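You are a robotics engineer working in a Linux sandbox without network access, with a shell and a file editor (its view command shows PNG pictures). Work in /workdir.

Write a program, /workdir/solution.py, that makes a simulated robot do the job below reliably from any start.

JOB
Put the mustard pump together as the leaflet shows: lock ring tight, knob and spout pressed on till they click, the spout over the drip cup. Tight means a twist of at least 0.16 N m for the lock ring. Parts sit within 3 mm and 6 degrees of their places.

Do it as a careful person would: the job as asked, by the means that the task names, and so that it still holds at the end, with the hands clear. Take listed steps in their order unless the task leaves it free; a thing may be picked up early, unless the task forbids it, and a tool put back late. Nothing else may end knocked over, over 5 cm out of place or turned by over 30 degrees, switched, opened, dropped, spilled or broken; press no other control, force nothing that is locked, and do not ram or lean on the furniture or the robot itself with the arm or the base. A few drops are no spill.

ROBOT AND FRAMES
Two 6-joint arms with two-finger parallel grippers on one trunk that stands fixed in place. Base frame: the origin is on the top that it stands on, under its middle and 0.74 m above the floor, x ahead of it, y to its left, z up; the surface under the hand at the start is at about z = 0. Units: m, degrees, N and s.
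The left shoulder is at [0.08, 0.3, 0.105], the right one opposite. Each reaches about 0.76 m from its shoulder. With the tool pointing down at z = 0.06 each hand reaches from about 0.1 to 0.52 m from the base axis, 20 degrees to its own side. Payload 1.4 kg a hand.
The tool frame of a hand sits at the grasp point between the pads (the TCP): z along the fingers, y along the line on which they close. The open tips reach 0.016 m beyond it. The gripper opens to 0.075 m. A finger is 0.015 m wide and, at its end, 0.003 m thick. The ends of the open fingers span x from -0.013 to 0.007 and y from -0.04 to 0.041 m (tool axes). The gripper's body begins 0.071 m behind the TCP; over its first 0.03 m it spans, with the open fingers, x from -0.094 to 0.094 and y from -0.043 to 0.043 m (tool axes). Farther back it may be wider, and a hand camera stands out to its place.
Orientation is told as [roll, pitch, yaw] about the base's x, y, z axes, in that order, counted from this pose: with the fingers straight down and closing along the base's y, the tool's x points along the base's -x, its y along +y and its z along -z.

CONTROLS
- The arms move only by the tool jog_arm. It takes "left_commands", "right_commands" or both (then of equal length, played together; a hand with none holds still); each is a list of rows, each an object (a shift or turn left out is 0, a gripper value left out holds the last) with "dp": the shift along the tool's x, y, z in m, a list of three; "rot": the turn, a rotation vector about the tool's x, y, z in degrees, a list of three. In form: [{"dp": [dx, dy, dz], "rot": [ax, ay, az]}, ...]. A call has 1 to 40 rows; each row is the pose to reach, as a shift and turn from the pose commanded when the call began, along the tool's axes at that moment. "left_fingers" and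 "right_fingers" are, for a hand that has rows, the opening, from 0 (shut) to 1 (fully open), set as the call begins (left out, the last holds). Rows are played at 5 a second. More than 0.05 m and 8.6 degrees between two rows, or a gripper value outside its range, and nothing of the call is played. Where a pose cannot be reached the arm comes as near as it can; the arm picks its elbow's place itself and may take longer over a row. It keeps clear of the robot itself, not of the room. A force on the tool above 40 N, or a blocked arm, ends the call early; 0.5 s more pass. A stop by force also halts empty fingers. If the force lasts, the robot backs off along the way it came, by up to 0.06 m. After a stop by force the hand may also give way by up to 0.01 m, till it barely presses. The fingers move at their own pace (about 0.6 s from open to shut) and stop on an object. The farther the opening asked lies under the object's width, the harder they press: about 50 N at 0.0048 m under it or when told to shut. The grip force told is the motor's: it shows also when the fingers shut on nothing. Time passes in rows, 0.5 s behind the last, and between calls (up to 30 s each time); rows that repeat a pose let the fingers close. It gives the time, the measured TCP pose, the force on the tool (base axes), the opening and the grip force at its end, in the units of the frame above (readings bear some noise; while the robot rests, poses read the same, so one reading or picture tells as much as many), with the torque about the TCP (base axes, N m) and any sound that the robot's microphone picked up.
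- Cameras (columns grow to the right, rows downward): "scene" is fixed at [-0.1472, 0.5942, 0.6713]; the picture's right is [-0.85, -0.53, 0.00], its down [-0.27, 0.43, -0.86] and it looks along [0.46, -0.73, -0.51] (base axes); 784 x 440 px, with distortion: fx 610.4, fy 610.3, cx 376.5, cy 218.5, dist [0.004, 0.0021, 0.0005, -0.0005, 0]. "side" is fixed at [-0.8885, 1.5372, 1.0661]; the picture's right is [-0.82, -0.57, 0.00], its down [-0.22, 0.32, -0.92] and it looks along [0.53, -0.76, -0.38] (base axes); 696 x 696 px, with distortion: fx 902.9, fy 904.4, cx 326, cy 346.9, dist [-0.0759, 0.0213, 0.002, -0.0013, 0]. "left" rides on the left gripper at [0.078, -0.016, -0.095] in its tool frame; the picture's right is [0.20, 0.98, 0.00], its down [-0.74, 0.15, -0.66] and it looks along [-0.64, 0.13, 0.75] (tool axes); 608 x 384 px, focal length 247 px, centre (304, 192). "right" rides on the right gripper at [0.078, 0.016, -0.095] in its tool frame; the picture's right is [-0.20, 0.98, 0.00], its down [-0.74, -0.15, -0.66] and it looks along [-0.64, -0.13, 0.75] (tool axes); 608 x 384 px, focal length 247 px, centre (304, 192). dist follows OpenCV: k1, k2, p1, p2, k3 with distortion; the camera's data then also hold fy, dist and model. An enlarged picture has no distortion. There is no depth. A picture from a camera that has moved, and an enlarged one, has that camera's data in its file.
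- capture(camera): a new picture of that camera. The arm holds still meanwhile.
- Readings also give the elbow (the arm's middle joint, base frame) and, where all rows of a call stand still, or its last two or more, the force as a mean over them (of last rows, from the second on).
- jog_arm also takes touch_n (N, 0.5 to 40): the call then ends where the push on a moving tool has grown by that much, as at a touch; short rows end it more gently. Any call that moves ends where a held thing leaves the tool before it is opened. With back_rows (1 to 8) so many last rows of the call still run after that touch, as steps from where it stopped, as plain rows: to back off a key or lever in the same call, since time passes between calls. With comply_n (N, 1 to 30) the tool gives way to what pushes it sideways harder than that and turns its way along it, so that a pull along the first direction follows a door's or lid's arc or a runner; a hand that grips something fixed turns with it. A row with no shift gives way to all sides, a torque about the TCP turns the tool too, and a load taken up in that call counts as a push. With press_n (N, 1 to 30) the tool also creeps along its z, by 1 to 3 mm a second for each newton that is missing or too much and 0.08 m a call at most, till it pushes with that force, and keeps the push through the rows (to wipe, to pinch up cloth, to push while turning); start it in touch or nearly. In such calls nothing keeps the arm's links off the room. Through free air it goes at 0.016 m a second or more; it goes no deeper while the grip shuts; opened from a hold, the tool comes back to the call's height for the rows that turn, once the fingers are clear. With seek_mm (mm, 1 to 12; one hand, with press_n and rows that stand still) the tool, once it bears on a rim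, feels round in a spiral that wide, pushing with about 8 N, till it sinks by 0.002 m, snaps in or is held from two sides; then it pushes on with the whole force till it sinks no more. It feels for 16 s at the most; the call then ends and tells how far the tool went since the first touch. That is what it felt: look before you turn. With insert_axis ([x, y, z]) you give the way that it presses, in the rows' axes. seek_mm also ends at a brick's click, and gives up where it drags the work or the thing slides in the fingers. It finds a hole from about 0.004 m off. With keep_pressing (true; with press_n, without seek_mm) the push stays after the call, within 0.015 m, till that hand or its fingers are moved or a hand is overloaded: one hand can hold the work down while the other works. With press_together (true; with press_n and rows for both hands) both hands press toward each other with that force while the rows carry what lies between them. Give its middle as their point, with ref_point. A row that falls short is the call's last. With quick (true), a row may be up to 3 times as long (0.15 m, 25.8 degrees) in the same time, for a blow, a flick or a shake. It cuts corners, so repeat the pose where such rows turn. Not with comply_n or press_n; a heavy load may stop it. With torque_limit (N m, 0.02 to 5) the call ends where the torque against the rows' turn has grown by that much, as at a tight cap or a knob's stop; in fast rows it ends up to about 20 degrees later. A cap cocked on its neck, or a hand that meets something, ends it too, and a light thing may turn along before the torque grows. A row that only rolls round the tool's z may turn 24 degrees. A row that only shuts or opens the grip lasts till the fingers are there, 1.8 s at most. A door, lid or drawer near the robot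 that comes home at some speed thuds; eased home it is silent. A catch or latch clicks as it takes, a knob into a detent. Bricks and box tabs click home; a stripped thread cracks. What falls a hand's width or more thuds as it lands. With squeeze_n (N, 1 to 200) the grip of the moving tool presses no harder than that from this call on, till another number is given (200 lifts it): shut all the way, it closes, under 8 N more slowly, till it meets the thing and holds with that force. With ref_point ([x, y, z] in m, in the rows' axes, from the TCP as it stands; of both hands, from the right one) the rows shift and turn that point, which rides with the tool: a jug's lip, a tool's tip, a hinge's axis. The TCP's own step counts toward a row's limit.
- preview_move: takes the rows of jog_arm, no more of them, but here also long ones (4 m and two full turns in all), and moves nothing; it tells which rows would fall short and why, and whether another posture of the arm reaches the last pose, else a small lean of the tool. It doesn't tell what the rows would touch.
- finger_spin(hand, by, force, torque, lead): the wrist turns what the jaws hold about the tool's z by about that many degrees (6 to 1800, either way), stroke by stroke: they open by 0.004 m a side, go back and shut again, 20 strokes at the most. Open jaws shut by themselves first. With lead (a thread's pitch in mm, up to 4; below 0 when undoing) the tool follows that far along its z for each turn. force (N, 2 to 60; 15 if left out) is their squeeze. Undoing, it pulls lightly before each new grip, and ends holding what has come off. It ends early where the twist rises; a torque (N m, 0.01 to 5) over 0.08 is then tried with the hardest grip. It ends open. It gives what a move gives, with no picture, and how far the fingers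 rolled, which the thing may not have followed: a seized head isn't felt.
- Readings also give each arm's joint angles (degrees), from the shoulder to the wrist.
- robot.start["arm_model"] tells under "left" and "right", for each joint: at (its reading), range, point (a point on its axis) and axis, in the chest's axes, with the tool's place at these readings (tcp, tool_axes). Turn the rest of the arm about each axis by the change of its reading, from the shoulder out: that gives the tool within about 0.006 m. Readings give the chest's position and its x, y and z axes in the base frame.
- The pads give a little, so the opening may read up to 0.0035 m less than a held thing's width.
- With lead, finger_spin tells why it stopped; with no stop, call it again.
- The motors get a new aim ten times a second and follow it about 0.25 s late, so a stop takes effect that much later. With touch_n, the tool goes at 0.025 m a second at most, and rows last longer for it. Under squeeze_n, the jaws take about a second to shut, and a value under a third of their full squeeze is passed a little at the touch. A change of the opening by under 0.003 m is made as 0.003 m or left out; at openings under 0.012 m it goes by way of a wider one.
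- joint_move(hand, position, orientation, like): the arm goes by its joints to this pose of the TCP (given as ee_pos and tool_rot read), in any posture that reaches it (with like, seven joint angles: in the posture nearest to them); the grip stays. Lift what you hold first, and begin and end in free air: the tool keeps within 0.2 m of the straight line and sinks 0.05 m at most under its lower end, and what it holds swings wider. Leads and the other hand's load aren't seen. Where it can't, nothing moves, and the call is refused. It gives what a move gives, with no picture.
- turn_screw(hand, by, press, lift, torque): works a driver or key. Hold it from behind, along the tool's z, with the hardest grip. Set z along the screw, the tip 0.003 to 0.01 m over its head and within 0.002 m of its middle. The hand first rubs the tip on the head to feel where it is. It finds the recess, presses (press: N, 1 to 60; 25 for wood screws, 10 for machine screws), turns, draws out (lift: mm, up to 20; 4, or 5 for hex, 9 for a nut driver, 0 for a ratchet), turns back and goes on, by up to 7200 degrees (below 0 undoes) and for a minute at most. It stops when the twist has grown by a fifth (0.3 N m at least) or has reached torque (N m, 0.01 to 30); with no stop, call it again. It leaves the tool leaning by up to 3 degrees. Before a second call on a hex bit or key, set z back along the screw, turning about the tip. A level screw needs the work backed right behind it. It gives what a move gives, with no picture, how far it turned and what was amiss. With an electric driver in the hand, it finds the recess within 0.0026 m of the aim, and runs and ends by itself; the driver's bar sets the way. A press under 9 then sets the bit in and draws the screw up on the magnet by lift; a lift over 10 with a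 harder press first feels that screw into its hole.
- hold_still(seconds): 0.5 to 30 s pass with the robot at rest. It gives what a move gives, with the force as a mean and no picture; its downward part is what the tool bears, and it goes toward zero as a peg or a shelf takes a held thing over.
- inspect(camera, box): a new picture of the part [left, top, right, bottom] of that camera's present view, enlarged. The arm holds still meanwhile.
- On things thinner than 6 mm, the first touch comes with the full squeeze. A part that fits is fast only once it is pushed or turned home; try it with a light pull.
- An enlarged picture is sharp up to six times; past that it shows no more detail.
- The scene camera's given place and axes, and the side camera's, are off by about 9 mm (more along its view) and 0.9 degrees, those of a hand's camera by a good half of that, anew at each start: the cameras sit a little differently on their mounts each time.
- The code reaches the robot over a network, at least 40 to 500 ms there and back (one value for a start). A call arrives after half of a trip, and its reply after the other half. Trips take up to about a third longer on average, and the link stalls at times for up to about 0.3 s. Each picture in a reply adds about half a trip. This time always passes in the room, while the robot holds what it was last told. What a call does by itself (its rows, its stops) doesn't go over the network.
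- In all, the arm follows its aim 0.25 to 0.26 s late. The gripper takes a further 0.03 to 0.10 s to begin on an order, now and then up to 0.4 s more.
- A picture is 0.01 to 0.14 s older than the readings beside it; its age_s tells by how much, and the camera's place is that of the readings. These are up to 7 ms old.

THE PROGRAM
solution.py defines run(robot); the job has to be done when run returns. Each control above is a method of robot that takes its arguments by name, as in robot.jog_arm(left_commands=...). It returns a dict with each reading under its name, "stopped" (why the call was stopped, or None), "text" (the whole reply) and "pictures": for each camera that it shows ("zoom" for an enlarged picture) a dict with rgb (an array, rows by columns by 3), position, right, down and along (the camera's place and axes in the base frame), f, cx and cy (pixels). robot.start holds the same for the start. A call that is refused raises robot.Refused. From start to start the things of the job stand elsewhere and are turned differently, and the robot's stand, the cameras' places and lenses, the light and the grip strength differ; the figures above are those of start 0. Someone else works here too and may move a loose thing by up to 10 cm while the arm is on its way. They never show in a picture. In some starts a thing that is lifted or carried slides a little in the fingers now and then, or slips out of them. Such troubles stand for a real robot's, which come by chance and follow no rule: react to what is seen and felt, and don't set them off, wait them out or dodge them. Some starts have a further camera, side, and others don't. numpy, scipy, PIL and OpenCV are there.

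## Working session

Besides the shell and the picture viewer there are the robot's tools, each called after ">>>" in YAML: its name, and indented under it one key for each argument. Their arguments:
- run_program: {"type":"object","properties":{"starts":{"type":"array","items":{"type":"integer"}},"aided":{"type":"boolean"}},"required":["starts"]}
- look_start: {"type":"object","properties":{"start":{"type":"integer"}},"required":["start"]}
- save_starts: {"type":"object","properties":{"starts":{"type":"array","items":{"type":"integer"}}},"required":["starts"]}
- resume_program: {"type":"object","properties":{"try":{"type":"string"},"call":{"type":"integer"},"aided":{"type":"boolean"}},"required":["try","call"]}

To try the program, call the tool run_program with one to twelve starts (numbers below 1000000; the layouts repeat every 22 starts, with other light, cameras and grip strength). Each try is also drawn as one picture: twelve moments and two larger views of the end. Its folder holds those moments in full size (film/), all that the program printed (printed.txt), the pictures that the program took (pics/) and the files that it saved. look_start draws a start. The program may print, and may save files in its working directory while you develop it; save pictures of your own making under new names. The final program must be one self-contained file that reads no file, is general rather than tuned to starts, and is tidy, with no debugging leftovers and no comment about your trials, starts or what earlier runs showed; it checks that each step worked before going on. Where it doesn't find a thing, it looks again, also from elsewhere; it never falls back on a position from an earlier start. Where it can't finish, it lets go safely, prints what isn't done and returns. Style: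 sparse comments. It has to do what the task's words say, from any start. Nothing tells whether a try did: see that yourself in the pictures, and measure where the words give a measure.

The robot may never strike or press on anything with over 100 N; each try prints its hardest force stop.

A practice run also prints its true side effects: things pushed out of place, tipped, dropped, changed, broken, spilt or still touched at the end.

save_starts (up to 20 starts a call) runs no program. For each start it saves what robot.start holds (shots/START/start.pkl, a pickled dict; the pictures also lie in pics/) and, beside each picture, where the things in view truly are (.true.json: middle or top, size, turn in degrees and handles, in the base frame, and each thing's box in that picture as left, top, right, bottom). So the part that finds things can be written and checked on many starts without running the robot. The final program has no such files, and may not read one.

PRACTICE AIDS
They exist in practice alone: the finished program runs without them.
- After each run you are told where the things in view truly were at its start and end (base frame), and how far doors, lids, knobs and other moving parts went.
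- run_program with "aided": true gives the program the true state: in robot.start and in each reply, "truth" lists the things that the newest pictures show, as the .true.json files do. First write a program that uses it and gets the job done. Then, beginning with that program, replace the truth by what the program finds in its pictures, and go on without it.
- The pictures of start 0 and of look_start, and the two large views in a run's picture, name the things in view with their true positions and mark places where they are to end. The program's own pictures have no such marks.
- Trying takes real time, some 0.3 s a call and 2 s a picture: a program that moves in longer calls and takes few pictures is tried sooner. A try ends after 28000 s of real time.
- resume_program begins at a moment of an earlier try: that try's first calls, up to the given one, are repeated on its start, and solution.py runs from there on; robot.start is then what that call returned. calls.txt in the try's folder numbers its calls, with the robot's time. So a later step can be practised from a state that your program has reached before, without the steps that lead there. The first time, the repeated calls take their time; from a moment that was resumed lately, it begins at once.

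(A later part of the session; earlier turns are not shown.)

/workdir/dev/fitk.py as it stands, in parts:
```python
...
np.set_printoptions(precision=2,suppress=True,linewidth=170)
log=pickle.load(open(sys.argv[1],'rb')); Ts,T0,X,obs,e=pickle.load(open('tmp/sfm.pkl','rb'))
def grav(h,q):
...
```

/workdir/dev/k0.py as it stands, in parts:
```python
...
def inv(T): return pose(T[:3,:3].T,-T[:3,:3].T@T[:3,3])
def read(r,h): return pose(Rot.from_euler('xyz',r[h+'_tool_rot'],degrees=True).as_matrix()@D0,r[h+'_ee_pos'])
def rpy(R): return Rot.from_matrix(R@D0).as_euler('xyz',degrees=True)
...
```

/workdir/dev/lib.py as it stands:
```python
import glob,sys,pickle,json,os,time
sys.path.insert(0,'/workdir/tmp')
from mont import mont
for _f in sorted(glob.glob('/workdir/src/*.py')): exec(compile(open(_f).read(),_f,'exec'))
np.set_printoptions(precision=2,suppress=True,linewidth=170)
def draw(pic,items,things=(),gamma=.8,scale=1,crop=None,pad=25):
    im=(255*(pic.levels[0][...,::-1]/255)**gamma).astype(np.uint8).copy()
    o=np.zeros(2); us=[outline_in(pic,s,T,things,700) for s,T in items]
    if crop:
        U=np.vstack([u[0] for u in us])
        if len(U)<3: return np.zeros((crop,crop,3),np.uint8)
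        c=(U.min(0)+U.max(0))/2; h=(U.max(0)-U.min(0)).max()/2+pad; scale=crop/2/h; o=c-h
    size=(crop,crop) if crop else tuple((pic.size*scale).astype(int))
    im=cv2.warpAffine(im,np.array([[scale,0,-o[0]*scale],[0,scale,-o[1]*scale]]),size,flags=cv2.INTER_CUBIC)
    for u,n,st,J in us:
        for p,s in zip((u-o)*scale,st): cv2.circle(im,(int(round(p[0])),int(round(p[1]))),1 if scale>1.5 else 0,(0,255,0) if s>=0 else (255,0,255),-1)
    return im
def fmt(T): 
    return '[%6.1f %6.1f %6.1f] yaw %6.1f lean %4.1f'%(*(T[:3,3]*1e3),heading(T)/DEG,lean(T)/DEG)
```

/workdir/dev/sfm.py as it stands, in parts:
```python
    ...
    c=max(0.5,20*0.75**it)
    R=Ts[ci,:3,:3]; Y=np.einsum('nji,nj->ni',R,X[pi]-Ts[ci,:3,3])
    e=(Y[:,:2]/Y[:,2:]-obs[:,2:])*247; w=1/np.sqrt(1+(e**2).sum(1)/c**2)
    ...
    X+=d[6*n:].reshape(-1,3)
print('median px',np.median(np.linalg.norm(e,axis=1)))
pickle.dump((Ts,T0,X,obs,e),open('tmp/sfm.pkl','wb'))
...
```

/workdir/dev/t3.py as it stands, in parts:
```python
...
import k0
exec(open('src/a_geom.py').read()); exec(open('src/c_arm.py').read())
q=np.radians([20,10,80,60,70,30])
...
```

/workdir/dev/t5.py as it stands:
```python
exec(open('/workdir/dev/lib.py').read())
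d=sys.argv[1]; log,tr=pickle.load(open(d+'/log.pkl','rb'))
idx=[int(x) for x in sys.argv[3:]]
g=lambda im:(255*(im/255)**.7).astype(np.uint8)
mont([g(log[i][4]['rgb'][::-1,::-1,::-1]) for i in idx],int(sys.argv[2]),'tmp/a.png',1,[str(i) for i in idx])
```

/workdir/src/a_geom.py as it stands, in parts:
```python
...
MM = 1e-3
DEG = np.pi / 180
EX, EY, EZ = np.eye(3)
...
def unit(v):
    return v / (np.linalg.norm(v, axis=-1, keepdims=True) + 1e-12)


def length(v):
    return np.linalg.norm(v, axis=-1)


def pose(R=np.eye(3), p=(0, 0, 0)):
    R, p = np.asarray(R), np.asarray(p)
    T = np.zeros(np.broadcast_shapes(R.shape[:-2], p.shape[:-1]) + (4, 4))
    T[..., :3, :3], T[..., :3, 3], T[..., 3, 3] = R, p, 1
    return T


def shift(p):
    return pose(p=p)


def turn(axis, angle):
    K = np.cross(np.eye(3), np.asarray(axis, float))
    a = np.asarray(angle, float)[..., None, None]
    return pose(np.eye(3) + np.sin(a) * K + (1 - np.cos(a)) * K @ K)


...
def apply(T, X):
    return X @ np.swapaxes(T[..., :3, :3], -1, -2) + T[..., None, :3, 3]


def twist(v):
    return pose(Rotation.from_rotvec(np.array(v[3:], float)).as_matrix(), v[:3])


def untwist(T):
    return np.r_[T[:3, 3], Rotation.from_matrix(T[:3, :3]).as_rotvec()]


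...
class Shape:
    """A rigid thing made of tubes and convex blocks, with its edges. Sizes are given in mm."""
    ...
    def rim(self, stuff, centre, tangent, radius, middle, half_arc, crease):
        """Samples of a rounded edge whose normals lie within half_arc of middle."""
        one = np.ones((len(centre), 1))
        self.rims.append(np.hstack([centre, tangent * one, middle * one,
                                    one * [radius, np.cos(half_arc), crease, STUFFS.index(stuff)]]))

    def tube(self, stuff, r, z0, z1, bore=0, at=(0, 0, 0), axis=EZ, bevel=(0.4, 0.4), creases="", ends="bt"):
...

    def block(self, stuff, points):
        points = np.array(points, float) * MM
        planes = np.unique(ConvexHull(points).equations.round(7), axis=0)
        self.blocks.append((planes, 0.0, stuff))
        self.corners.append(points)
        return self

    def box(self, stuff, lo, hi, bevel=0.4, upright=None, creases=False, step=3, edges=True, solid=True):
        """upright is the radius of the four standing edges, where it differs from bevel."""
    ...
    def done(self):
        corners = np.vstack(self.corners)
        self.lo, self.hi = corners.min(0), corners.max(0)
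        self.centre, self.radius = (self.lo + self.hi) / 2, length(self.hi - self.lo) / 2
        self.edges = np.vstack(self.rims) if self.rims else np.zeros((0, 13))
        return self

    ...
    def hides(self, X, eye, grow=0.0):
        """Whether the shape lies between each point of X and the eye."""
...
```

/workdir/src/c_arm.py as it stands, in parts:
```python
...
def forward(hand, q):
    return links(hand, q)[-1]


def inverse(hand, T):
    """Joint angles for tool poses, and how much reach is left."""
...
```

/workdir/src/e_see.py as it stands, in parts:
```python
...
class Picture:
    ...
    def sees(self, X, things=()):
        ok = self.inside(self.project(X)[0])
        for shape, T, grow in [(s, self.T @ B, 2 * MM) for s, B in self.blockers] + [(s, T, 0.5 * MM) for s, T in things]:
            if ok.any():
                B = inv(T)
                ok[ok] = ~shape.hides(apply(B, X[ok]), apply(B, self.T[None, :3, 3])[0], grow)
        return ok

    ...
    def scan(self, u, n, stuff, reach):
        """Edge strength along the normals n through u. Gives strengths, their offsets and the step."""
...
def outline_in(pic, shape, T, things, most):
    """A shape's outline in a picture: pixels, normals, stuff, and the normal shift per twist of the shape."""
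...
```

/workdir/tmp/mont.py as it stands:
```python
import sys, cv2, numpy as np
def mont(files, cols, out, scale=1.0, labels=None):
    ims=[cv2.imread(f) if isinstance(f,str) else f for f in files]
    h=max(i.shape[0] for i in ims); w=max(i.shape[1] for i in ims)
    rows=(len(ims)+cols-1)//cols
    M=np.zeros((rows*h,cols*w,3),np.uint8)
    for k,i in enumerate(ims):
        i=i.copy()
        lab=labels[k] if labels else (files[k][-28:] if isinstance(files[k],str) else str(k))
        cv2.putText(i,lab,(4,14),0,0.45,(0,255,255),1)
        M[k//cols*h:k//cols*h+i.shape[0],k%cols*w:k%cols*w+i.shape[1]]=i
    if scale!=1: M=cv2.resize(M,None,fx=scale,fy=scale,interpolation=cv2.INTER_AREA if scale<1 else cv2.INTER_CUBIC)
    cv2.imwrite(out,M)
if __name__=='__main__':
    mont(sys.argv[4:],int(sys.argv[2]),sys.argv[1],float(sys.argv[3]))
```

View /workdir/tmp/a.png

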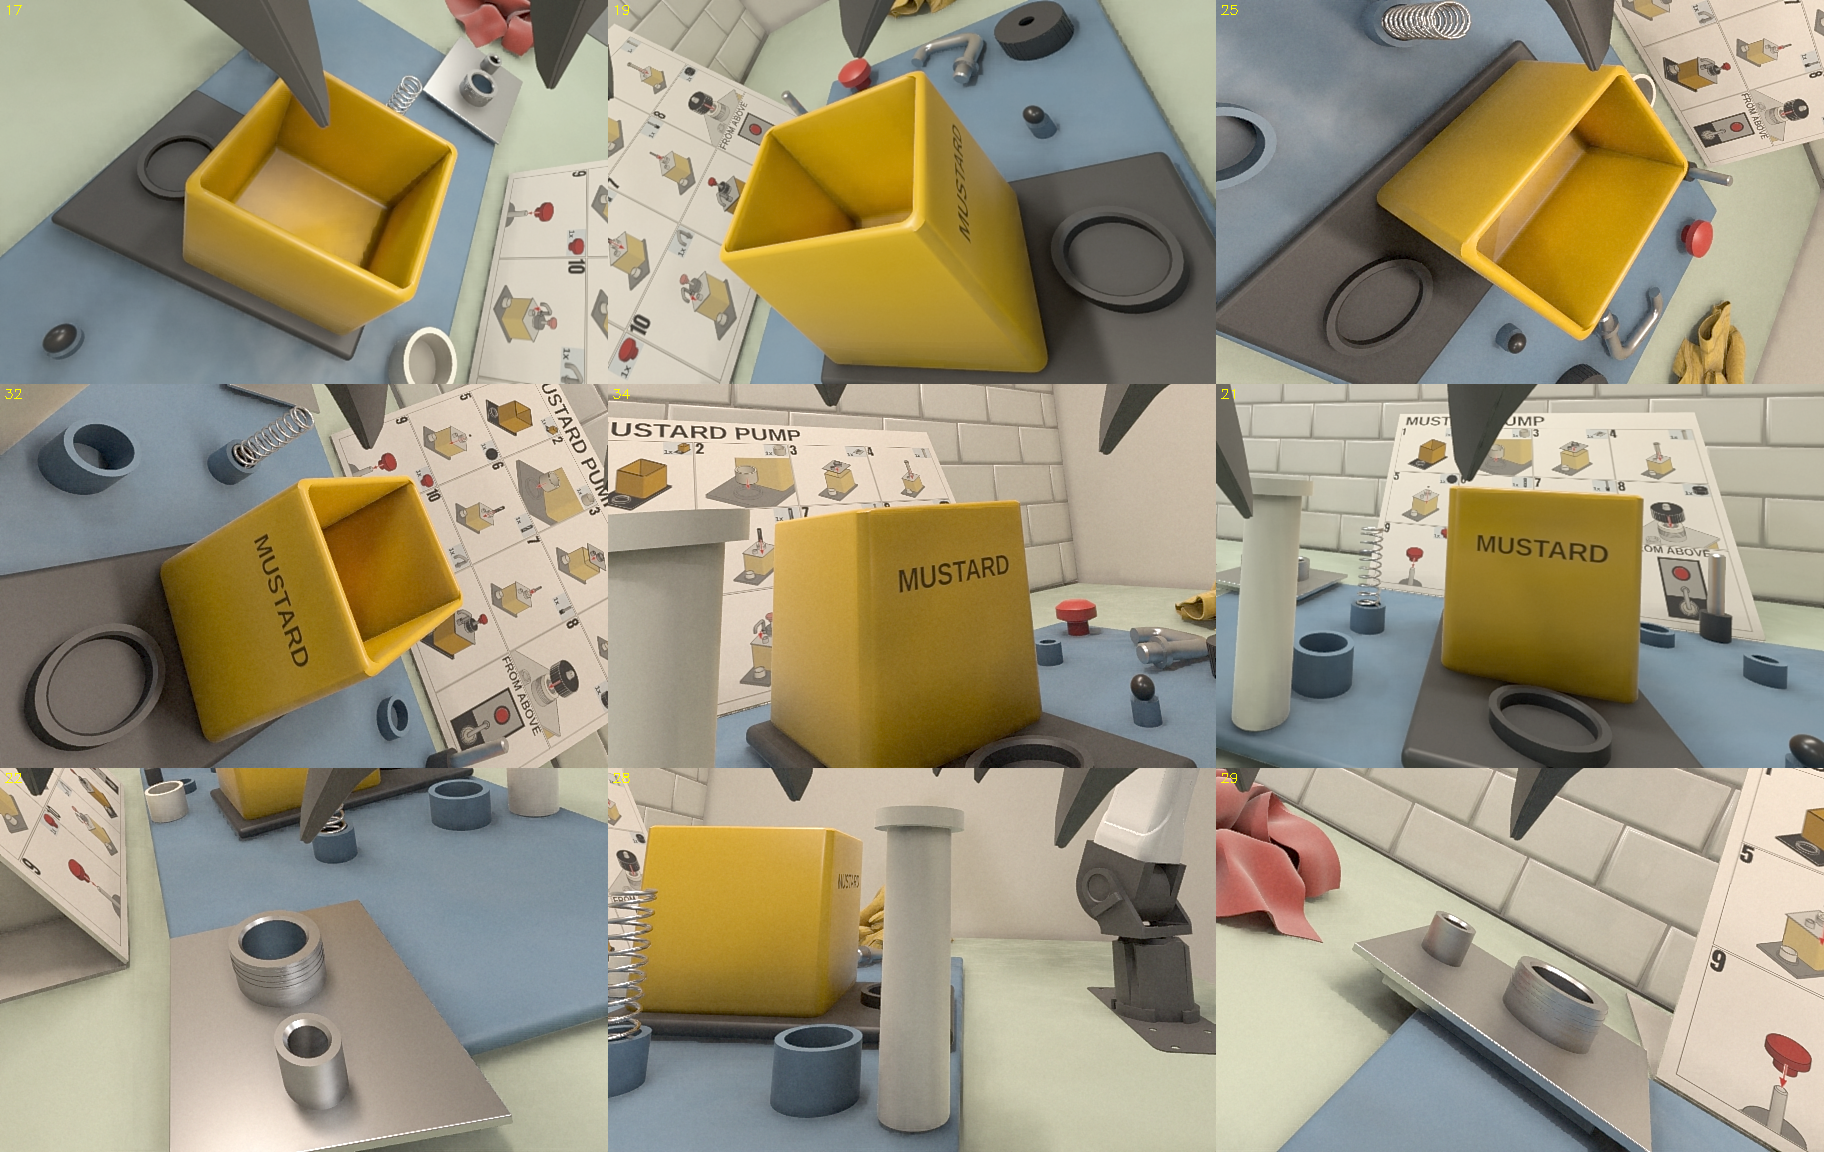

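```bash
cd /workdir && cat > dev/sfm2.py <<'E'
exec(open('/workdir/dev/lib.py').read())
import itertools, scipy.sparse as sp, scipy.sparse.linalg as sl
d=sys.argv[1]; log,tr=pickle.load(open(d+'/log.pkl','rb')); log=[l for l in log if l[0]!='scene']
sift=cv2.SIFT_create(2500,contrastThreshold=0.015)
masks={}
for h in SIDE:
    st=np.array([cv2.cvtColor(l[3]['rgb'],cv2.COLOR_RGB2GRAY) for l in log if l[0]==h],float); m=(np.percentile(st,85,axis=0)<85)|(st.std(0)<12)
    masks[h]=255*(cv2.dilate(m.astype(np.uint8),np.ones((11,11)))==0).astype(np.uint8)
F=[];Ts=[]
for h,n,r,w,z in log:
    pw=Picture(w); Ts.append(pw.T); U=[];D=[];S=[]
    for p in (w,z):
        P=Picture(p); k,de=sift.detectAndCompute(cv2.cvtColor(p['rgb'],cv2.COLOR_RGB2GRAY),masks[h] if p is w else None)
        if not k: continue
        u=(np.array([x.pt for x in k])-0.25-P.c)/P.f; ray=np.c_[u,np.ones(len(u))]@(inv(pw.T)@P.T)[:3,:3].T; u=ray[:,:2]/ray[:,2:]
        px=np.clip((u*247+pw.c).astype(int),0,[607,383]); ok=masks[h][px[:,1],px[:,0]]>0
        U.append(u[ok]);D.append(np.sqrt(de/de.sum(1,keepdims=True))[ok])
    F.append((np.vstack(U),np.vstack(D)))
print('zoom rel',untwist(inv(pw.T)@P.T),P.f,P.c)
par={}
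def find(a):
    while par.setdefault(a,a)!=a: a=par[a]
    return a
bf=cv2.BFMatcher()
for i,j in itertools.combinations(range(len(log)),2):
    m=[a for a,b in bf.knnMatch(F[i][1],F[j][1],k=2) if a.distance<0.8*b.distance]
    if len(m)<15: continue
    a=F[i][0][[x.queryIdx for x in m]]; b=F[j][0][[x.trainIdx for x in m]]
    D=inv(Ts[j])@Ts[i]; E=np.cross(np.eye(3),unit(D[:3,3]))@D[:3,:3]
    l=np.c_[a,np.ones(len(a))]@E.T; g=abs((l*np.c_[b,np.ones(len(b))]).sum(1))/length(l[:,:2])<.15
    if g.sum()<15: continue
    m=[x for x,o in zip(m,g) if o]; a,b=a[g],b[g]
    E,ok=cv2.findEssentialMat(a,b,np.eye(3),cv2.USAC_MAGSAC,0.999,0.6/247)
    if ok is None or ok.sum()<15: continue
    for x,o in zip(m,ok.ravel()):
        if o: par[find((i,x.queryIdx))]=find((j,x.trainIdx))
T={}
for a in list(par): T.setdefault(find(a),[]).append(a)
T=[t for t in T.values() if len(t)>=3 and len({i for i,_ in t})==len(t)]
X=[];obs=[]
for t in T:
    A=np.zeros((3,3));b=np.zeros(3)
    for i,k in t:
        v=unit(Ts[i][:3,:3]@np.r_[F[i][0][k],1]); M=np.eye(3)-np.outer(v,v); A+=M;b+=M@Ts[i][:3,3]
    x=np.linalg.solve(A,b); e=[(inv(Ts[i])@np.r_[x,1])[:3] for i,k in t]
    if min(z[2] for z in e)<0.08 or length(x)>1.5: continue
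    if max(length(z[:2]/z[2]-F[i][0][k]) for z,(i,k) in zip(e,t))>0.15: continue
    obs+=[(i,len(X),*F[i][0][k]) for i,k in t]; X.append(x)
obs=np.array(obs); X=np.array(X); ci=obs[:,0].astype(int); pi=obs[:,1].astype(int); n=len(log)
print(len(X),len(obs),np.bincount(ci))
Ts=np.array(Ts); T0=Ts.copy()
def skew(v):
    S=np.zeros(v.shape[:-1]+(3,3)); S[...,0,1]=-v[...,2];S[...,0,2]=v[...,1];S[...,1,2]=-v[...,0]; return S-np.swapaxes(S,-1,-2)
for it in range(40):
    c=max(0.5,20*0.75**it)
    R=Ts[ci,:3,:3]; Y=np.einsum('nji,nj->ni',R,X[pi]-Ts[ci,:3,3])
    e=(Y[:,:2]/Y[:,2:]-obs[:,2:])*247; w=1/np.sqrt(1+(e**2).sum(1)/c**2)
    Jp=np.zeros((len(Y),2,3)); Jp[:,0,0]=Jp[:,1,1]=1/Y[:,2]; Jp[:,:,2]=-Y[:,:2]/Y[:,2:]**2; Jp*=247*w[:,None,None]
    J=np.concatenate([-Jp,Jp@skew(Y),Jp@np.swapaxes(R,1,2)],2)
    col=np.concatenate([6*ci[:,None]+np.arange(6),6*n+3*pi[:,None]+np.arange(3)],1)
    Js=sp.csr_matrix((J.ravel(),(np.repeat(np.arange(2*len(Y)),9),np.repeat(col,2,0).ravel())),shape=(2*len(Y),6*n+3*len(X)))
    pw=np.r_[np.tile([1/.02]*3+[1/.2]*3,n),np.full(3*len(X),5.)]**2
    pe=np.r_[np.concatenate([-untwist(inv(Ts[i])@T0[i]) for i in range(n)]),np.zeros(3*len(X))]
    dd=sl.spsolve((Js.T@Js+sp.diags(pw)).tocsc(),-(Js.T@(e*w[:,None]).ravel())-pw*pe)
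    for i in range(n): Ts[i]=Ts[i]@twist(dd[6*i:6*i+6])
    X+=dd[6*n:].reshape(-1,3)
en=length(e); print('median px',np.median(en),[int((en[ci==i]<.7).sum()) for i in range(n)])
pickle.dump((Ts,T0,X,obs,e),open(d+'/sfm.pkl','wb'))
for i in range(n): print(i,log[i][0][0],untwist(inv(T0[i])@Ts[i])*([1e3]*3+[1/DEG]*3))
E
time python dev/sfm2.py runs/011_start8
```

```text
zoom rel [0. 0. 0. 0. 0. 0.] 493.8 [246.5 383.5]
504 1969 [102 113  91   0  87   3  41   0  65  15  86  42   9  14  53 119  73  41  65 160  57 134   0   0   4  53   0   3  32  68  20  96 135  71 117]
median px 0.16103745211355858 [90, 96, 83, 0, 75, 3, 36, 0, 57, 14, 78, 39, 7, 14, 48, 112, 71, 38, 56, 149, 52, 124, 0, 0, 4, 48, 0, 2, 25, 61, 16, 89, 128, 62, 109]
0 r [ 0.02 -0.3  -0.54  0.64  0.82 -2.43]
1 r [-0.48 -6.09 -0.91 -0.15  0.81 -2.68]
2 r [-0.37  2.21 -2.17  0.49  0.65 -2.29]
3 r [0. 0. 0. 0. 0. 0.]
4 r [ 0.94 -0.91 -1.43  0.5   0.57 -1.94]
5 r [-0.67 -1.33 -0.31  0.95  1.65 -0.66]
6 r [-0.02 -0.48 -1.78  0.72  0.78 -1.94]
7 r [0. 0. 0. 0. 0. 0.]
8 r [ 0.   -2.52 -1.98 -0.05  0.59 -2.01]
9 r [-9.05  2.38 -1.31  0.85  1.61 -1.08]
10 r [-3.47  3.32  0.16  0.85  0.77 -1.97]
11 r [-3.58  0.51 -4.26 -0.21  1.12 -1.58]
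12 r [-6.06 -1.3  -1.66  0.63  1.58 -1.5 ]
13 r [ 2.52 -1.79  1.61  0.45 -0.89 -1.35]
14 r [-2.77 -2.03 -0.61  0.71  0.66 -1.39]
15 r [-6.15 -4.87 -0.26 -0.43  1.23 -1.17]
16 r [-4.28 -2.88 -3.31  0.42  0.94 -0.97]
17 r [-8.05  1.82  1.    1.17  0.88 -0.95]
18 r [ 0.61 -4.8  -2.65  0.27  0.66 -1.01]
19 r [-0.89 -7.64 -1.32 -0.09  1.06 -1.13]
20 r [ 3.38  1.99 -0.19  0.81  0.7  -0.41]
21 r [ 0.42  1.43  4.83  0.39  0.77 -0.87]
22 l [0. 0. 0. 0. 0. 0.]
23 l [0. 0. 0. 0. 0. 0.]
24 l [-0.58  4.02 -2.53  2.61  0.34 -1.91]
25 l [-6.09 -7.03  4.31 -0.7   1.74 -0.83]
26 l [0. 0. 0. 0. 0. 0.]
27 l [ 0.29 -2.68 -3.6   2.04  0.91 -0.97]
28 l [ 4.61  0.52 -1.9   1.86  1.22 -0.81]
29 l [-9.12 -0.16 -0.19 -0.24  0.26 -0.3 ]
30 l [ 0.55  2.44 -4.53  2.33  0.01 -0.97]
31 l [-3.79 -2.66 -4.17 -0.23 -0.29 -0.31]
32 l [-2.34 -4.19 -1.   -0.24 -0.14 -0.4 ]
33 l [-5.18 -3.82  2.18 -0.49 -0.8  -0.93]
34 l [ 0.94  0.93 -1.67  0.42  0.34 -0.22]
real	0m21.842s
user	0m27.628s
sys	0m0.568s
```

```bash
cd /workdir && python dev/t5.py runs/011_start8 3 2 12 13 0 3 20 6 11 10 16 26 33
```

```text
(no output)
```

View /workdir/tmp/a.png

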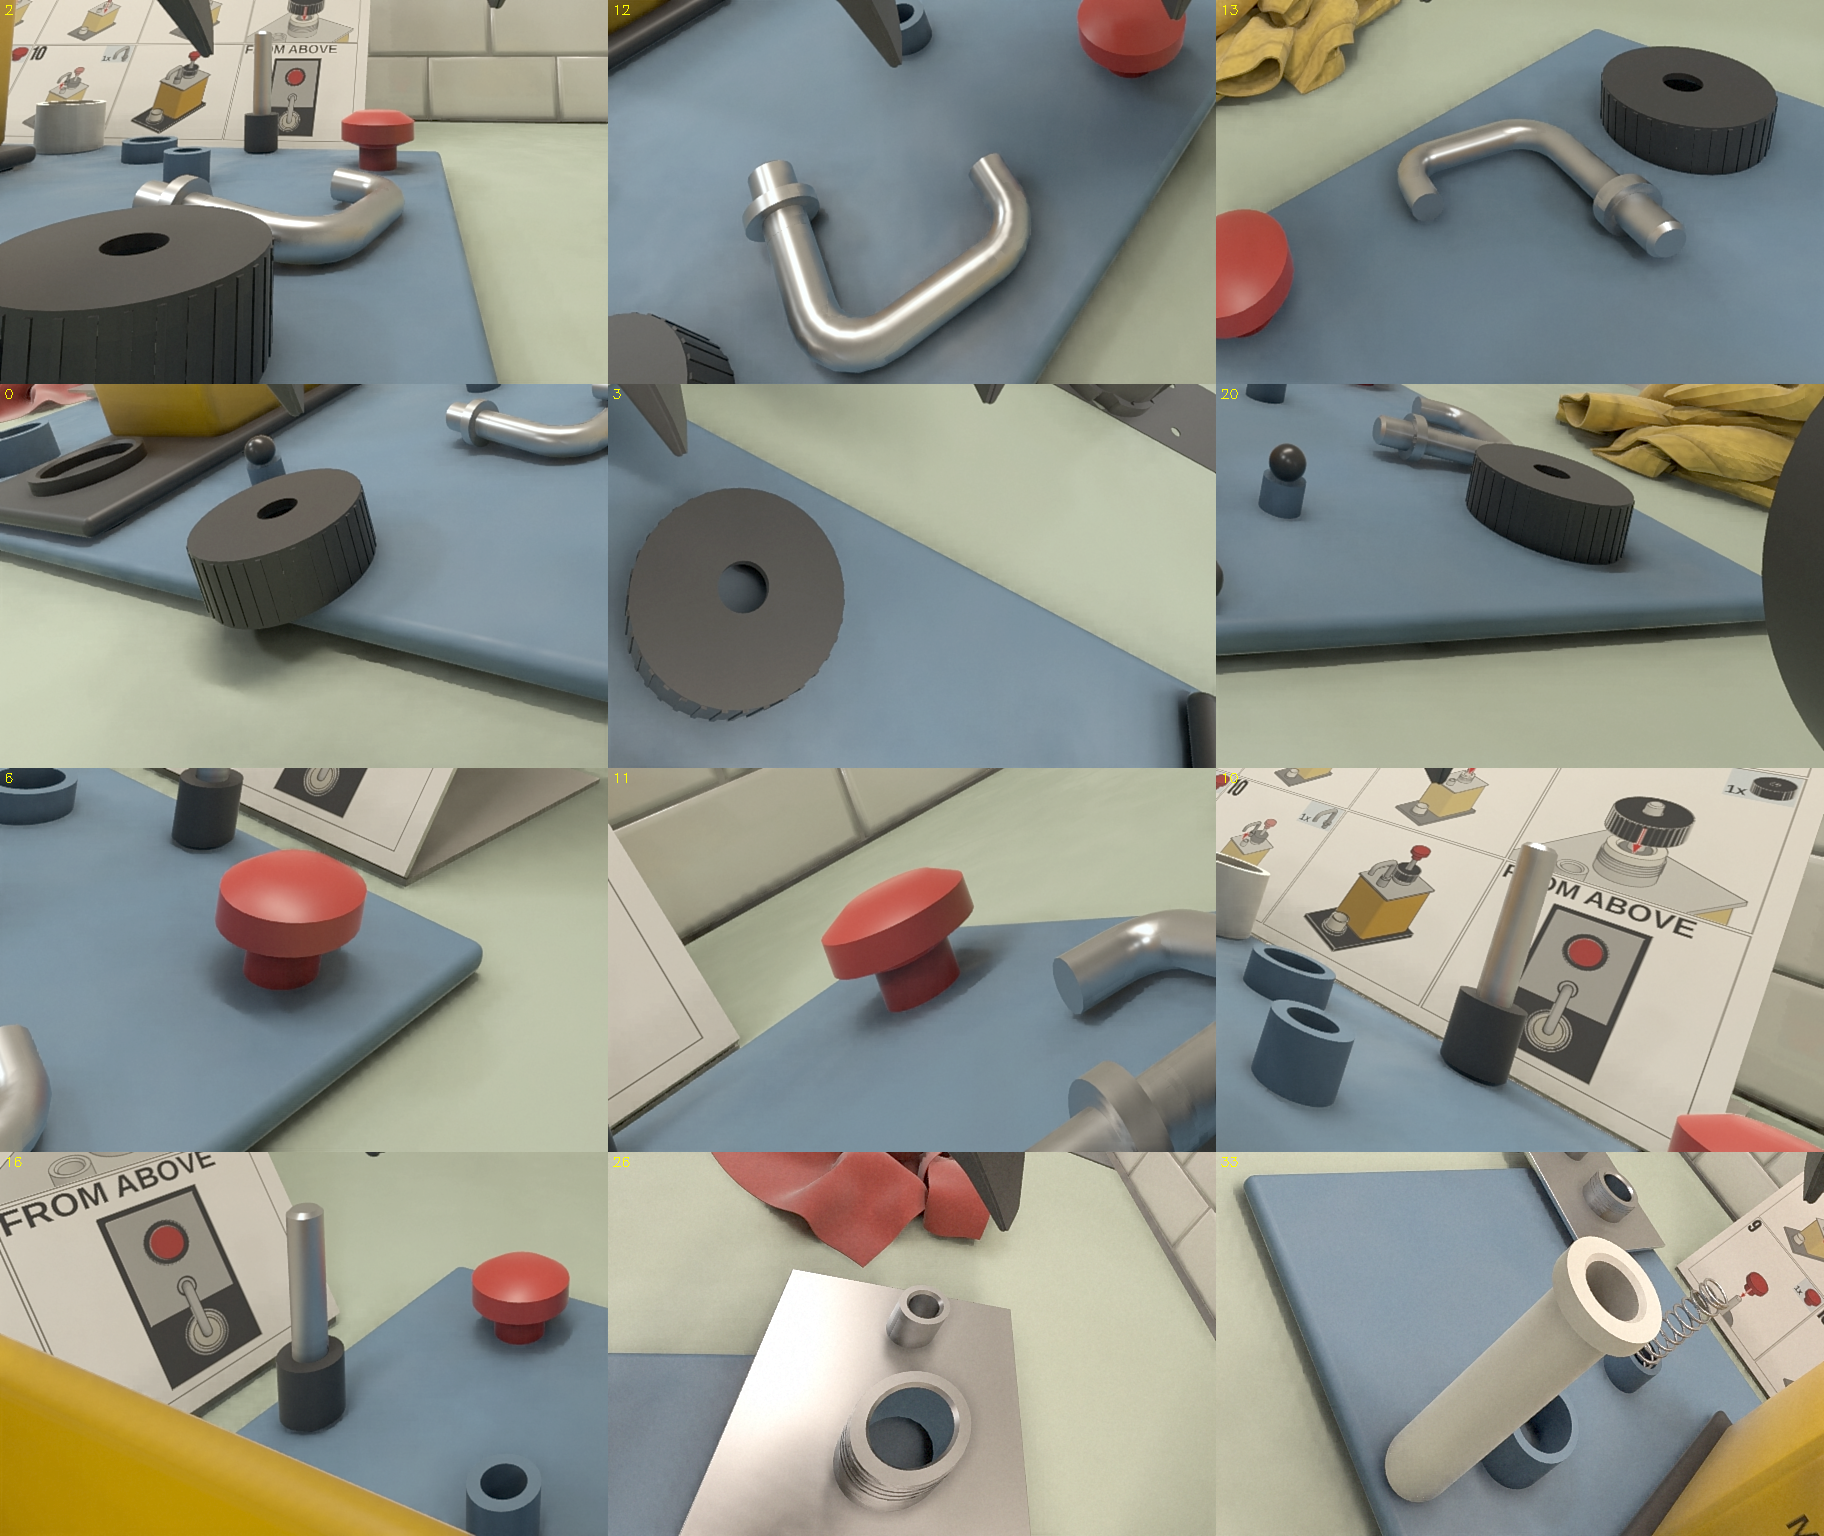

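```bash
cd /workdir && python - <<'E'
s=open('src/a_geom.py').read()
s=s.replace('''    def block(self, stuff, points):''','''    def dome(self, stuff, r, at, half_arc=np.pi):
        """The outline of a sphere, as far as half_arc from its top."""
        k = np.arange(40) + 0.5
        t = np.c_[np.sqrt(1 - (k / 40) ** 2) * [np.cos(2.4 * k), np.sin(2.4 * k)].__class__ and 0]
        return self

    def block(self, stuff, points):''') if 0 else s
s=s.replace('''    def block(self, stuff, points):''','''    def dome(self, stuff, r, at, half_arc=np.pi):
        """The outline of a sphere, as far as half_arc from its top."""
        k = np.arange(30) + 0.5
        t = unit(np.c_[np.cos(2.4 * k), np.sin(2.4 * k), np.tan(np.arcsin(k / 30))])
        self.rim(stuff, np.tile(np.array(at) * MM, (30, 1)), t, r * MM, EZ, half_arc, False)
        return self

    def block(self, stuff, points):''')
open('src/a_geom.py','w').write(s)
E
cat > dev/models.py <<'E'
P0=dict(
 board=dict(hx=150,hy=300,bev=3.5,up=4.5,bx=-85,by=125,br=20,bi=16,bh=25,sx=15,sy=125,sr=15,si=12,sh=22,ax=-85,ay=-115,ar=8,ah=13,ox=15,oy=-170,orr=12,oi=8,oh=18,px=100,py=-150,pr=16,pi=12,ph=10),
 well=dict(x0=-110,x1=110,hy=65,ph=8,pb=3,jx=35,jhx=65,jhy=55,jh=130,wall=5,jb=2,ju=4,cx=-70,cr=27,ci=23,ch=5),
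 cup=dict(r=21,i=17.5,h=32),
 lid=dict(hx=67,hy=57,z0=8,z1=11,lx=58,ly=48,nx=20,nr=21,ni=16,nh=34,sx=-40,sr=11,si=7,sh=32),
 barrel=dict(r=15,i=12,fr=21,fz=121,h=128,c=14),
 ball=dict(r=7),
 plunger=dict(r=11.2,ph=24,rr=6,h=80),
 ring=dict(r=28,i=7,h=23),
 knob=dict(sr=10,sh=15,r=21,ch=25,h=31),
 spout=dict(r=6.5,fr=11,f0=13,f1=18,z1=60,x2=-10,z2=72,x3=-55,z3=70,x4=-65,z4=60,x5=-65,z5=45,r5=5.5),
)
def make(name,p):
    g=type('P',(),p); s=Shape()
    if name=='board':
        s.box('blue',(-g.hx,-g.hy,0),(g.hx,g.hy,12),bevel=g.bev,upright=g.up,step=8)
        for x,y,r,i,h in ((g.bx,g.by,g.br,g.bi,g.bh),(g.sx,g.sy,g.sr,g.si,g.sh),(g.ox,g.oy,g.orr,g.oi,g.oh),(g.px,g.py,g.pr,g.pi,g.ph),(g.ax,g.ay,g.ar,0,g.ah)):
            s.tube('blue',r,12,12+h,bore=i,at=(x,y,0),creases='tT',bevel=(.1,.1))
    if name=='well':
        s.box('black',(g.x0,-g.hy,0),(g.x1,g.hy,g.ph),bevel=g.pb,step=5)
        a,b=g.jx-g.jhx,g.jx+g.jhx
        s.box('yellow',(a,-g.jhy,g.ph),(b,g.jhy,g.jh),bevel=g.jb,upright=g.ju,step=4)
        s.tube('black',g.cr,g.ph,g.ph+g.ch,bore=g.ci,at=(g.cx,0,0),creases='tT',bevel=(.1,.1))
    if name=='cup': s.tube('white',g.r,0,g.h,bore=g.i,creases='tT',bevel=(.1,.1))
    if name=='lid':
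        s.box('steel',(-g.hx,-g.hy,g.z0),(g.hx,g.hy,g.z1),bevel=.3).box('steel',(-g.lx,-g.ly,0),(g.lx,g.ly,g.z0),bevel=.3)
        s.tube('steel',g.nr,g.z1,g.nh,bore=g.ni,at=(g.nx,0,0),creases='tT',bevel=(.1,.1)).tube('steel',g.sr,g.z1,g.sh,bore=g.si,at=(g.sx,0,0),creases='tT',bevel=(.1,.1))
    if name=='barrel': s.tube('white',g.r,0,g.fz,bevel=(1,.1),ends='b').tube('white',g.fr,g.fz,g.h,bore=g.i,creases='tT',bevel=(.1,.1))
    if name=='ball':
        s.tube('black',g.r,0,2*g.r,ends='',bevel=(g.r,g.r)).dome('black',g.r,(0,0,g.r))
    if name=='plunger': s.tube('black',g.r,0,g.ph,creases='t',bevel=(1,.1)).tube('steel',g.rr,g.ph,g.h,bevel=(.1,1.5),ends='t')
    if name=='ring': s.tube('black',g.r,0,g.h,bore=g.i,creases='tT',bevel=(.1,.1))
    if name=='knob':
        R=(g.r**2+(g.h-g.ch)**2)/2/(g.h-g.ch)
        s.tube('red',g.sr,0,g.sh,ends='b',bevel=(.1,.1)).tube('red',g.r,g.sh,g.ch,creases='t',bevel=(.1,.1)).dome('red',R,(0,0,g.h-R),np.arcsin(g.r/R)).tube('red',g.r*.6,g.ch,g.h-1.5,ends='',bevel=(3,3))
    if name=='spout':
        s.tube('steel',g.r,0,g.f0,ends='b',bevel=(1.5,.1)).tube('steel',g.fr,g.f0,g.f1,creases='tb',bevel=(.1,.1))
        pts=np.array([(0,0,g.f1),(0,0,g.z1),(g.x2,0,g.z2),(g.x3,0,g.z3),(g.x4,0,g.z4),(g.x5,0,g.z5)],float)
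        for k in range(5):
            v=pts[k+1]-pts[k]; s.tube('steel',g.r if k<3 else g.r5,0,length(v),at=pts[k],axis=v,ends='t' if k==4 else '',creases='t',bevel=(.1,.1))
    return s.done()
TN=dict(cup='drip cup',lid='pump lid',barrel='pump barrel',ball='valve ball',plunger='pump plunger',ring='lock ring',knob='pump knob',spout='pump spout',spring='pump spring',well='mustard well')
E
cat > dev/m1.py <<'E'
exec(open('/workdir/dev/lib.py').read()); exec(open('dev/models.py').read())
d='runs/011_start8'; log,tr=pickle.load(open(d+'/log.pkl','rb')); log=log[:-1]
Ts,T0,X,obs,e=pickle.load(open(d+'/sfm.pkl','rb'))
B=shift([.375,-.205,0]); W=shift([.34,-.207,.012])@turn(EZ,1*DEG)
items=[(make('board',P0['board']),B),(make('well',P0['well']),W)]
ims=[draw(Picture(log[i][3],Ts[i]),items,items) for i in (17,19,21,25,32,34)]
mont([im[::-1,::-1].copy() for im in ims],3,'tmp/a.png')
E
python dev/m1.py
```

```text
(no output)
```

View /workdir/tmp/a.png

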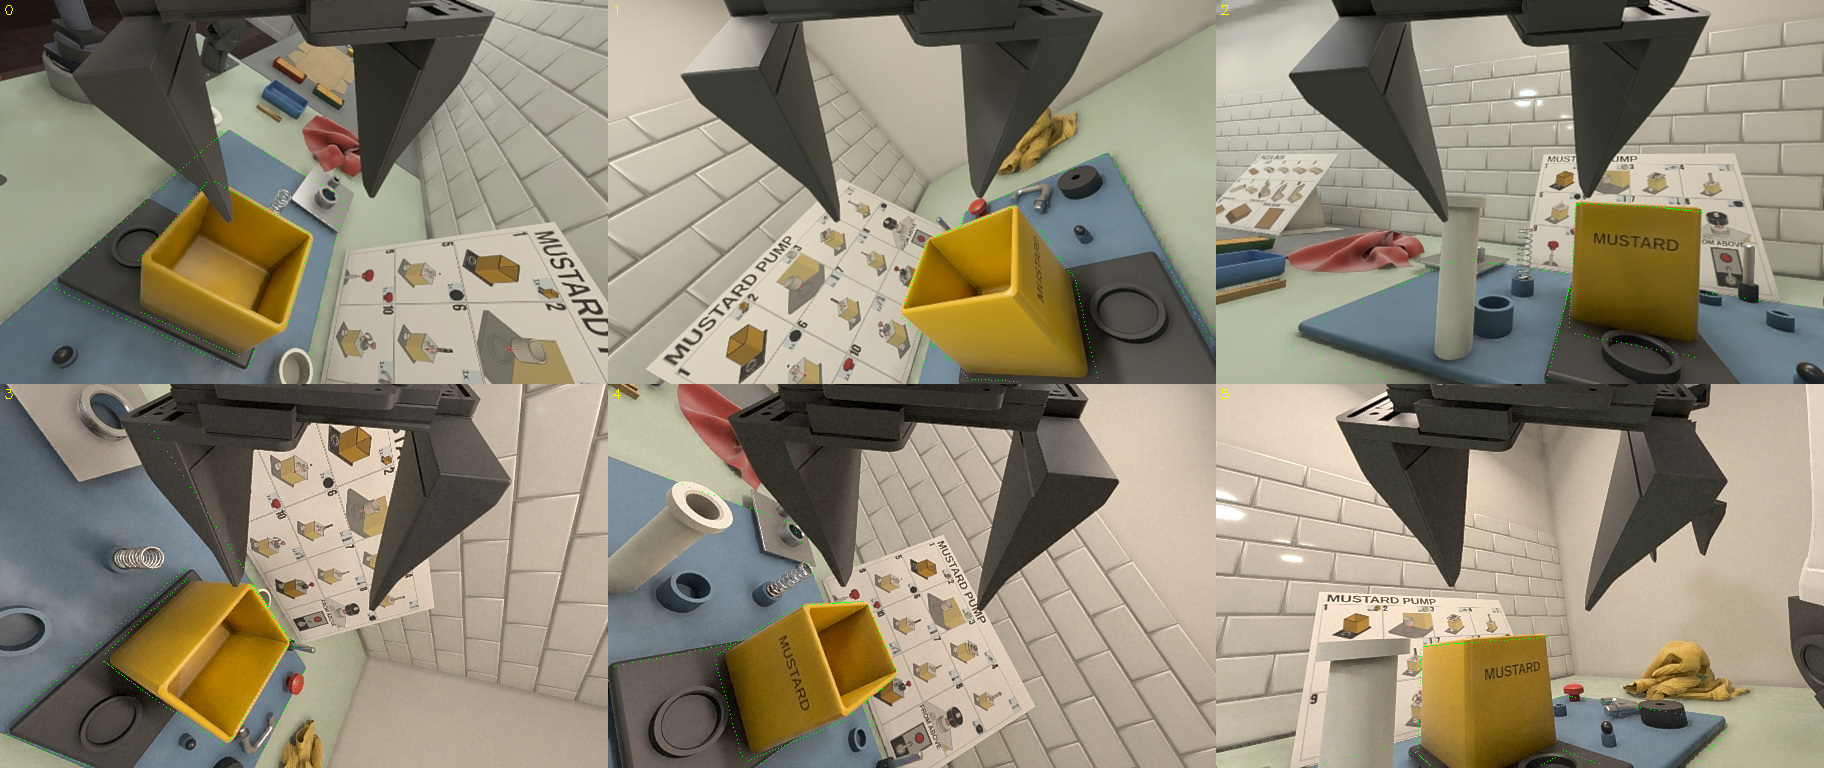

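```bash
cd /workdir && cat > dev/ba.py <<'E'
exec(open('/workdir/dev/lib.py').read()); exec(open('dev/models.py').read())
import copy
rd=lambda r,h: pose(Rotation.from_euler('xyz',r[h+'_tool_rot'],degrees=True).as_matrix(),r[h+'_ee_pos'])@DOWN
def outline_idx(s,eye):
    E=s.edges; c,t,m,rho,arc=E[:,:3],E[:,3:6],E[:,6:9],E[:,9:10],E[:,10]; I=np.arange(len(E))
    v=eye-c; v-=t*(v*t).sum(1,keepdims=True); sn=np.minimum(rho/(length(v)[:,None]+1e-9),.9); v=unit(v); side=np.cross(t,v); F=[]
    for sg in (1,-1):
        n=sg*side*np.sqrt(1-sn*sn)+v*sn; F.append(np.c_[c+rho*n,n,E[:,12],I][(n*m).sum(1)>=arc-1e-9])
    F.append(np.c_[c+rho*m,side,-np.ones(len(c)),I][(E[:,11]>0)&((m*v).sum(1)>.78)])
    P=np.vstack(F); P=P[~s.hides(P[:,:3]+.3*MM*P[:,3:6]*(P[:,6:7]>=0),eye)]
    return P[:,:3],P[:,3:6],P[:,6].astype(int),P[:,7].astype(int)
class BA:
    def __init__(s,d):
        s.d=d; s.log,s.tr=pickle.load(open(d+'/log.pkl','rb')); s.log=s.log[:-1]
        s.Ts,s.T0,s.X,s.obs,e=pickle.load(open(d+'/sfm.pkl','rb')); s.obs=s.obs[length(e)<1]
        s.P=copy.deepcopy(P0); s.T={}; s.cal={h:np.zeros(12) for h in SIDE}; s.fixed=set(); s.skip={}; s.Tp={}
    def save(s): pickle.dump({k:getattr(s,k) for k in('Ts','X','P','T','cal','Tp')},open(s.d+'/ba.pkl','wb'))
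    def load(s):
        s.__dict__.update(pickle.load(open(s.d+'/ba.pkl','rb')))
        for n in P0: s.P[n]={k:s.P.get(n,{}).get(k,v) for k,v in P0[n].items()}
    def pics(s,i):
        h,n,r,w,z=s.log[i]; M=inv(rd(r,h))@s.T0[i]
        bl=[(FINGERS[k],inv(M)@shift([0,k*.0375,0])) for k in(1,-1)]+[(PALM,inv(M))]
        return [Picture(p,s.Ts[i],[(a,b@shift([dx,dy,dz])) for a,b in bl for dx,dy,dz in((0,0,0),(0,.004,.004),(0,-.004,.004))]) for p in(w,z)]
    def pred(s,i,c):
        h,n,r,w,z=s.log[i]; q=inverse(h,rd(r,h))[0]
        return forward(h,q+c[:6])@inv(forward(h,q))@s.T0[i]@twist(c[6:])
    def step(s,tolmm,names,free=True):
        n=len(s.log); o=6*n; col={}
        for h in SIDE: col[h]=o; o+=12
        for k in names: col[k]=o; o+=6+len(s.P[k.rstrip('2')])
        ox=o; o+=3*len(s.X); H=np.zeros((o,o)); g=np.zeros(o)
        def add(cols,J,e,w=1):
            H[np.ix_(cols,cols)]+=(J.T*w)@J; g[cols]+=(J.T*w)@e
        S={};D={}
        for k in names:
            b=k.rstrip('2'); S[k]=make(b,s.P[b]); D[k]=[]
            for p in s.P[b]:
                for dl in(.01,-.01):
                    E=make(b,{**s.P[b],p:s.P[b][p]+dl}).edges
                    if len(E)==len(S[k].edges): break
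                D[k].append((E-S[k].edges)/dl if len(E)==len(S[k].edges) else 0*S[k].edges)
            D[k]=np.array(D[k]); c=col[k]; m=len(D[k])
            add(np.arange(c+6,c+6+m),np.diag([1e3 if (not free or (b,p) in s.fixed or k!=b) else 1/(2*tolmm) for p in s.P[b]]),np.zeros(m))
            Tp,sg=s.Tp[k]; W=np.diag(1/np.array(sg)/([MM]*3+[DEG]*3)); add(np.arange(c,c+6),W,W@untwist(inv(s.T[k])@Tp))
        stat={k:[] for k in names}
        for i in range(n):
            cc=np.arange(6*i,6*i+6); h=s.log[i][0]
            T=s.pred(i,s.cal[h]); Jc=np.array([untwist(inv(T)@s.pred(i,s.cal[h]+1e-5*v))/1e-5 for v in np.eye(12)]).T
            W=np.diag([1/.001]*3+[1/(.5*DEG)]*3); add(np.r_[cc,col[h]+np.arange(12)],W@np.c_[np.eye(6),-Jc],W@untwist(inv(s.Ts[i])@T))
            for pic in s.pics(i):
                for k in names:
                    if k in s.skip and s.skip[k](i): continue
                    B=inv(s.T[k])@pic.T; X,N,st,I=outline_idx(S[k],B[:3,3])
                    ok=pic.sees(apply(s.T[k],X),[(S[j],s.T[j]) for j in names if j!=k and not(j in s.skip and s.skip[j](i))]); X,N,st,I=X[ok],N[ok],st[ok],I[ok]
                    if len(X)<6: continue
                    Y=(X-B[:3,3])@B[:3,:3]; nn=unit((N@B[:3,:3])[:,:2]); pc=np.c_[nn,-(nn*Y[:,:2]).sum(1)/Y[:,2]]*pic.f/Y[:,2:]; pl=pc@B[:3,:3].T
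                    u=Y[:,:2]/Y[:,2:]*pic.f+pic.c; tol=np.hypot(.5,tolmm*MM*np.median(length(pl)))
                    if np.median(length(pl))<900 and k not in('board','well'): continue
                    sg,off,step=pic.scan(u,nn,st,3*tol); j=(sg*np.exp(-.5*(off/tol/1.5)**2)).argmax(1)[:,None]
                    e=np.take_along_axis(off,j,1)[:,0]; w=np.take_along_axis(sg,j,1)[:,0]/(1+(e/tol)**2)**2/tol**2*.3
                    E=S[k].edges[I]; dE=D[k][:,I]; dirn=(X-E[:,:3])/E[:,9:10]
                    Jp=((dE[...,:3]+dE[...,9:10]*dirn)*pl).sum(-1).T
                    add(np.r_[cc,col[k]+np.arange(6+Jp.shape[1])],np.c_[-pc,-np.cross(Y,pc),pl,np.cross(X,pl),Jp],e,w)
                    stat[k].append(np.take_along_axis(sg,j,1)[:,0]*np.exp(-.5*(e/tol)**2))
        for h in SIDE: W=np.diag([1/(3*DEG)]*6+[1/.006]*3+[1/DEG]*3); add(col[h]+np.arange(12),W,-W@s.cal[h])
        for i,j,a,b in s.obs:
            i,j=int(i),int(j); R=s.Ts[i,:3,:3]; Y=R.T@(s.X[j]-s.Ts[i,:3,3]); e=([a,b]-Y[:2]/Y[2])*247
            Jp=np.c_[np.eye(2),-Y[:2]/Y[2]]*247/Y[2]
            add(np.r_[6*i+np.arange(6),ox+3*j+np.arange(3)],np.c_[-Jp,-np.cross(Y,Jp),Jp@R.T],e,10/(1+e@e/(.3+tolmm)**2))
        H[np.arange(ox,o),np.arange(ox,o)]+=25
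        d=np.linalg.solve(H,g)
        for i in range(n): s.Ts[i]=s.Ts[i]@twist(d[6*i:6*i+6])
        for h in SIDE: s.cal[h]+=d[col[h]:col[h]+12]
        for k in names:
            s.T[k]=s.T[k]@twist(d[col[k]:col[k]+6])
            if k in s.P:
                for p,x in zip(s.P[k],d[col[k]+6:]): s.P[k][p]+=x
        s.X+=d[ox:].reshape(-1,3)
        print(tolmm,{k:round(float(np.concatenate(v).mean()),2) for k,v in stat.items() if v})
    def report(s):
        for k in s.T: print(k,fmt(s.T[k]),' '.join('%s=%.2f'%x for x in s.P.get(k,{}).items()))
        for h in SIDE: print(h,s.cal[h]/([DEG]*6+[MM]*3+[DEG]*3))
    def show(s,idx,names=None,z=1,cols=3,crop=None,scale=1):
        ims=[]
        for i in idx:
            pic=s.pics(i)[z]; it={k:(make(k.rstrip('2'),s.P[k.rstrip('2')]),s.T[k]) for k in s.T if not(k in s.skip and s.skip[k](i))}
            im=(255*(pic.levels[0][...,::-1]/255)**.7).astype(np.uint8).copy()
            for k in (names or it):
                if k not in it: continue
                u,n,st,J=outline_in(pic,*it[k],[v for j,v in it.items() if j!=k],2000)
                for p,q in zip(u,st): cv2.circle(im,(int(p[0]*16),int(p[1]*16)),14,(0,255,0) if q>=0 else (255,0,255),-1,cv2.LINE_AA,4)
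            ims.append(im[::-1,::-1].copy())
        mont(ims,cols,'tmp/a.png',scale,[str(i) for i in idx])
E
cat > dev/m2.py <<'E'
exec(open('/workdir/dev/ba.py').read())
b=BA('runs/011_start8')
b.T['board']=shift([.375,-.205,0]); b.T['well']=shift([.34,-.207,.012])@turn(EZ,1*DEG)
b.Tp['board']=(b.T['board'],[.01]*6); b.Tp['well']=(b.T['well'],[.3,1,.01,.01,.01,1])
b.fixed={('board','hx'),('board','hy')}
t=time.time()
for tol in (5,4): b.step(tol,['board','well'],False)
for tol in (5,4,3,3,2,1.5,1,1,.6,.4): b.step(tol,['board','well'])
b.report(); b.save(); b.show((17,19,21,25,32,34,2,10,28)); print(time.time()-t)
E
python dev/m2.py
```

```text
5 {'board': 0.46, 'well': 0.56}
4 {'board': 0.48, 'well': 0.58}
5 {'board': 0.54, 'well': 0.67}
4 {'board': 0.55, 'well': 0.72}
3 {'board': 0.53, 'well': 0.72}
3 {'board': 0.54, 'well': 0.74}
2 {'board': 0.5, 'well': 0.72}
1.5 {'board': 0.48, 'well': 0.7}
1 {'board': 0.44, 'well': 0.66}
1 {'board': 0.45, 'well': 0.67}
0.6 {'board': 0.41, 'well': 0.61}
0.4 {'board': 0.39, 'well': 0.57}
board [ 375.0 -205.0   -0.0] yaw    0.0 lean  0.0 hx=150.00 hy=300.00 bev=7.41 up=7.39 bx=-84.51 by=124.52 br=19.69 bi=15.34 bh=24.43 sx=15.19 sy=124.59 sr=15.52 si=11.20 sh=21.29 ax=-84.50 ay=-115.10 ar=7.87 ah=11.40 ox=14.81 oy=-167.49 orr=11.90 oi=9.01 oh=18.30 px=101.43 py=-147.57 pr=14.45 pi=11.71 ph=7.28
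well [ 340.0 -207.1   12.0] yaw    1.0 lean  0.0 x0=-109.17 x1=110.09 hy=64.60 ph=11.94 pb=5.61 jx=35.82 jhx=64.56 jhy=54.67 jh=128.13 wall=5.00 jb=2.53 ju=8.85 cx=-69.55 cr=26.58 ci=21.75 ch=-0.08
left [ 0.84  0.64 -0.34  0.34  2.4   1.37 -0.23 -2.04 -7.37  0.49 -0.2  -0.3 ]
right [ 0.05 -0.5   1.59 -2.07 -0.03 -1.88 -2.02 -2.4  -4.08  0.26  0.21 -0.1 ]
17.186431407928467
```

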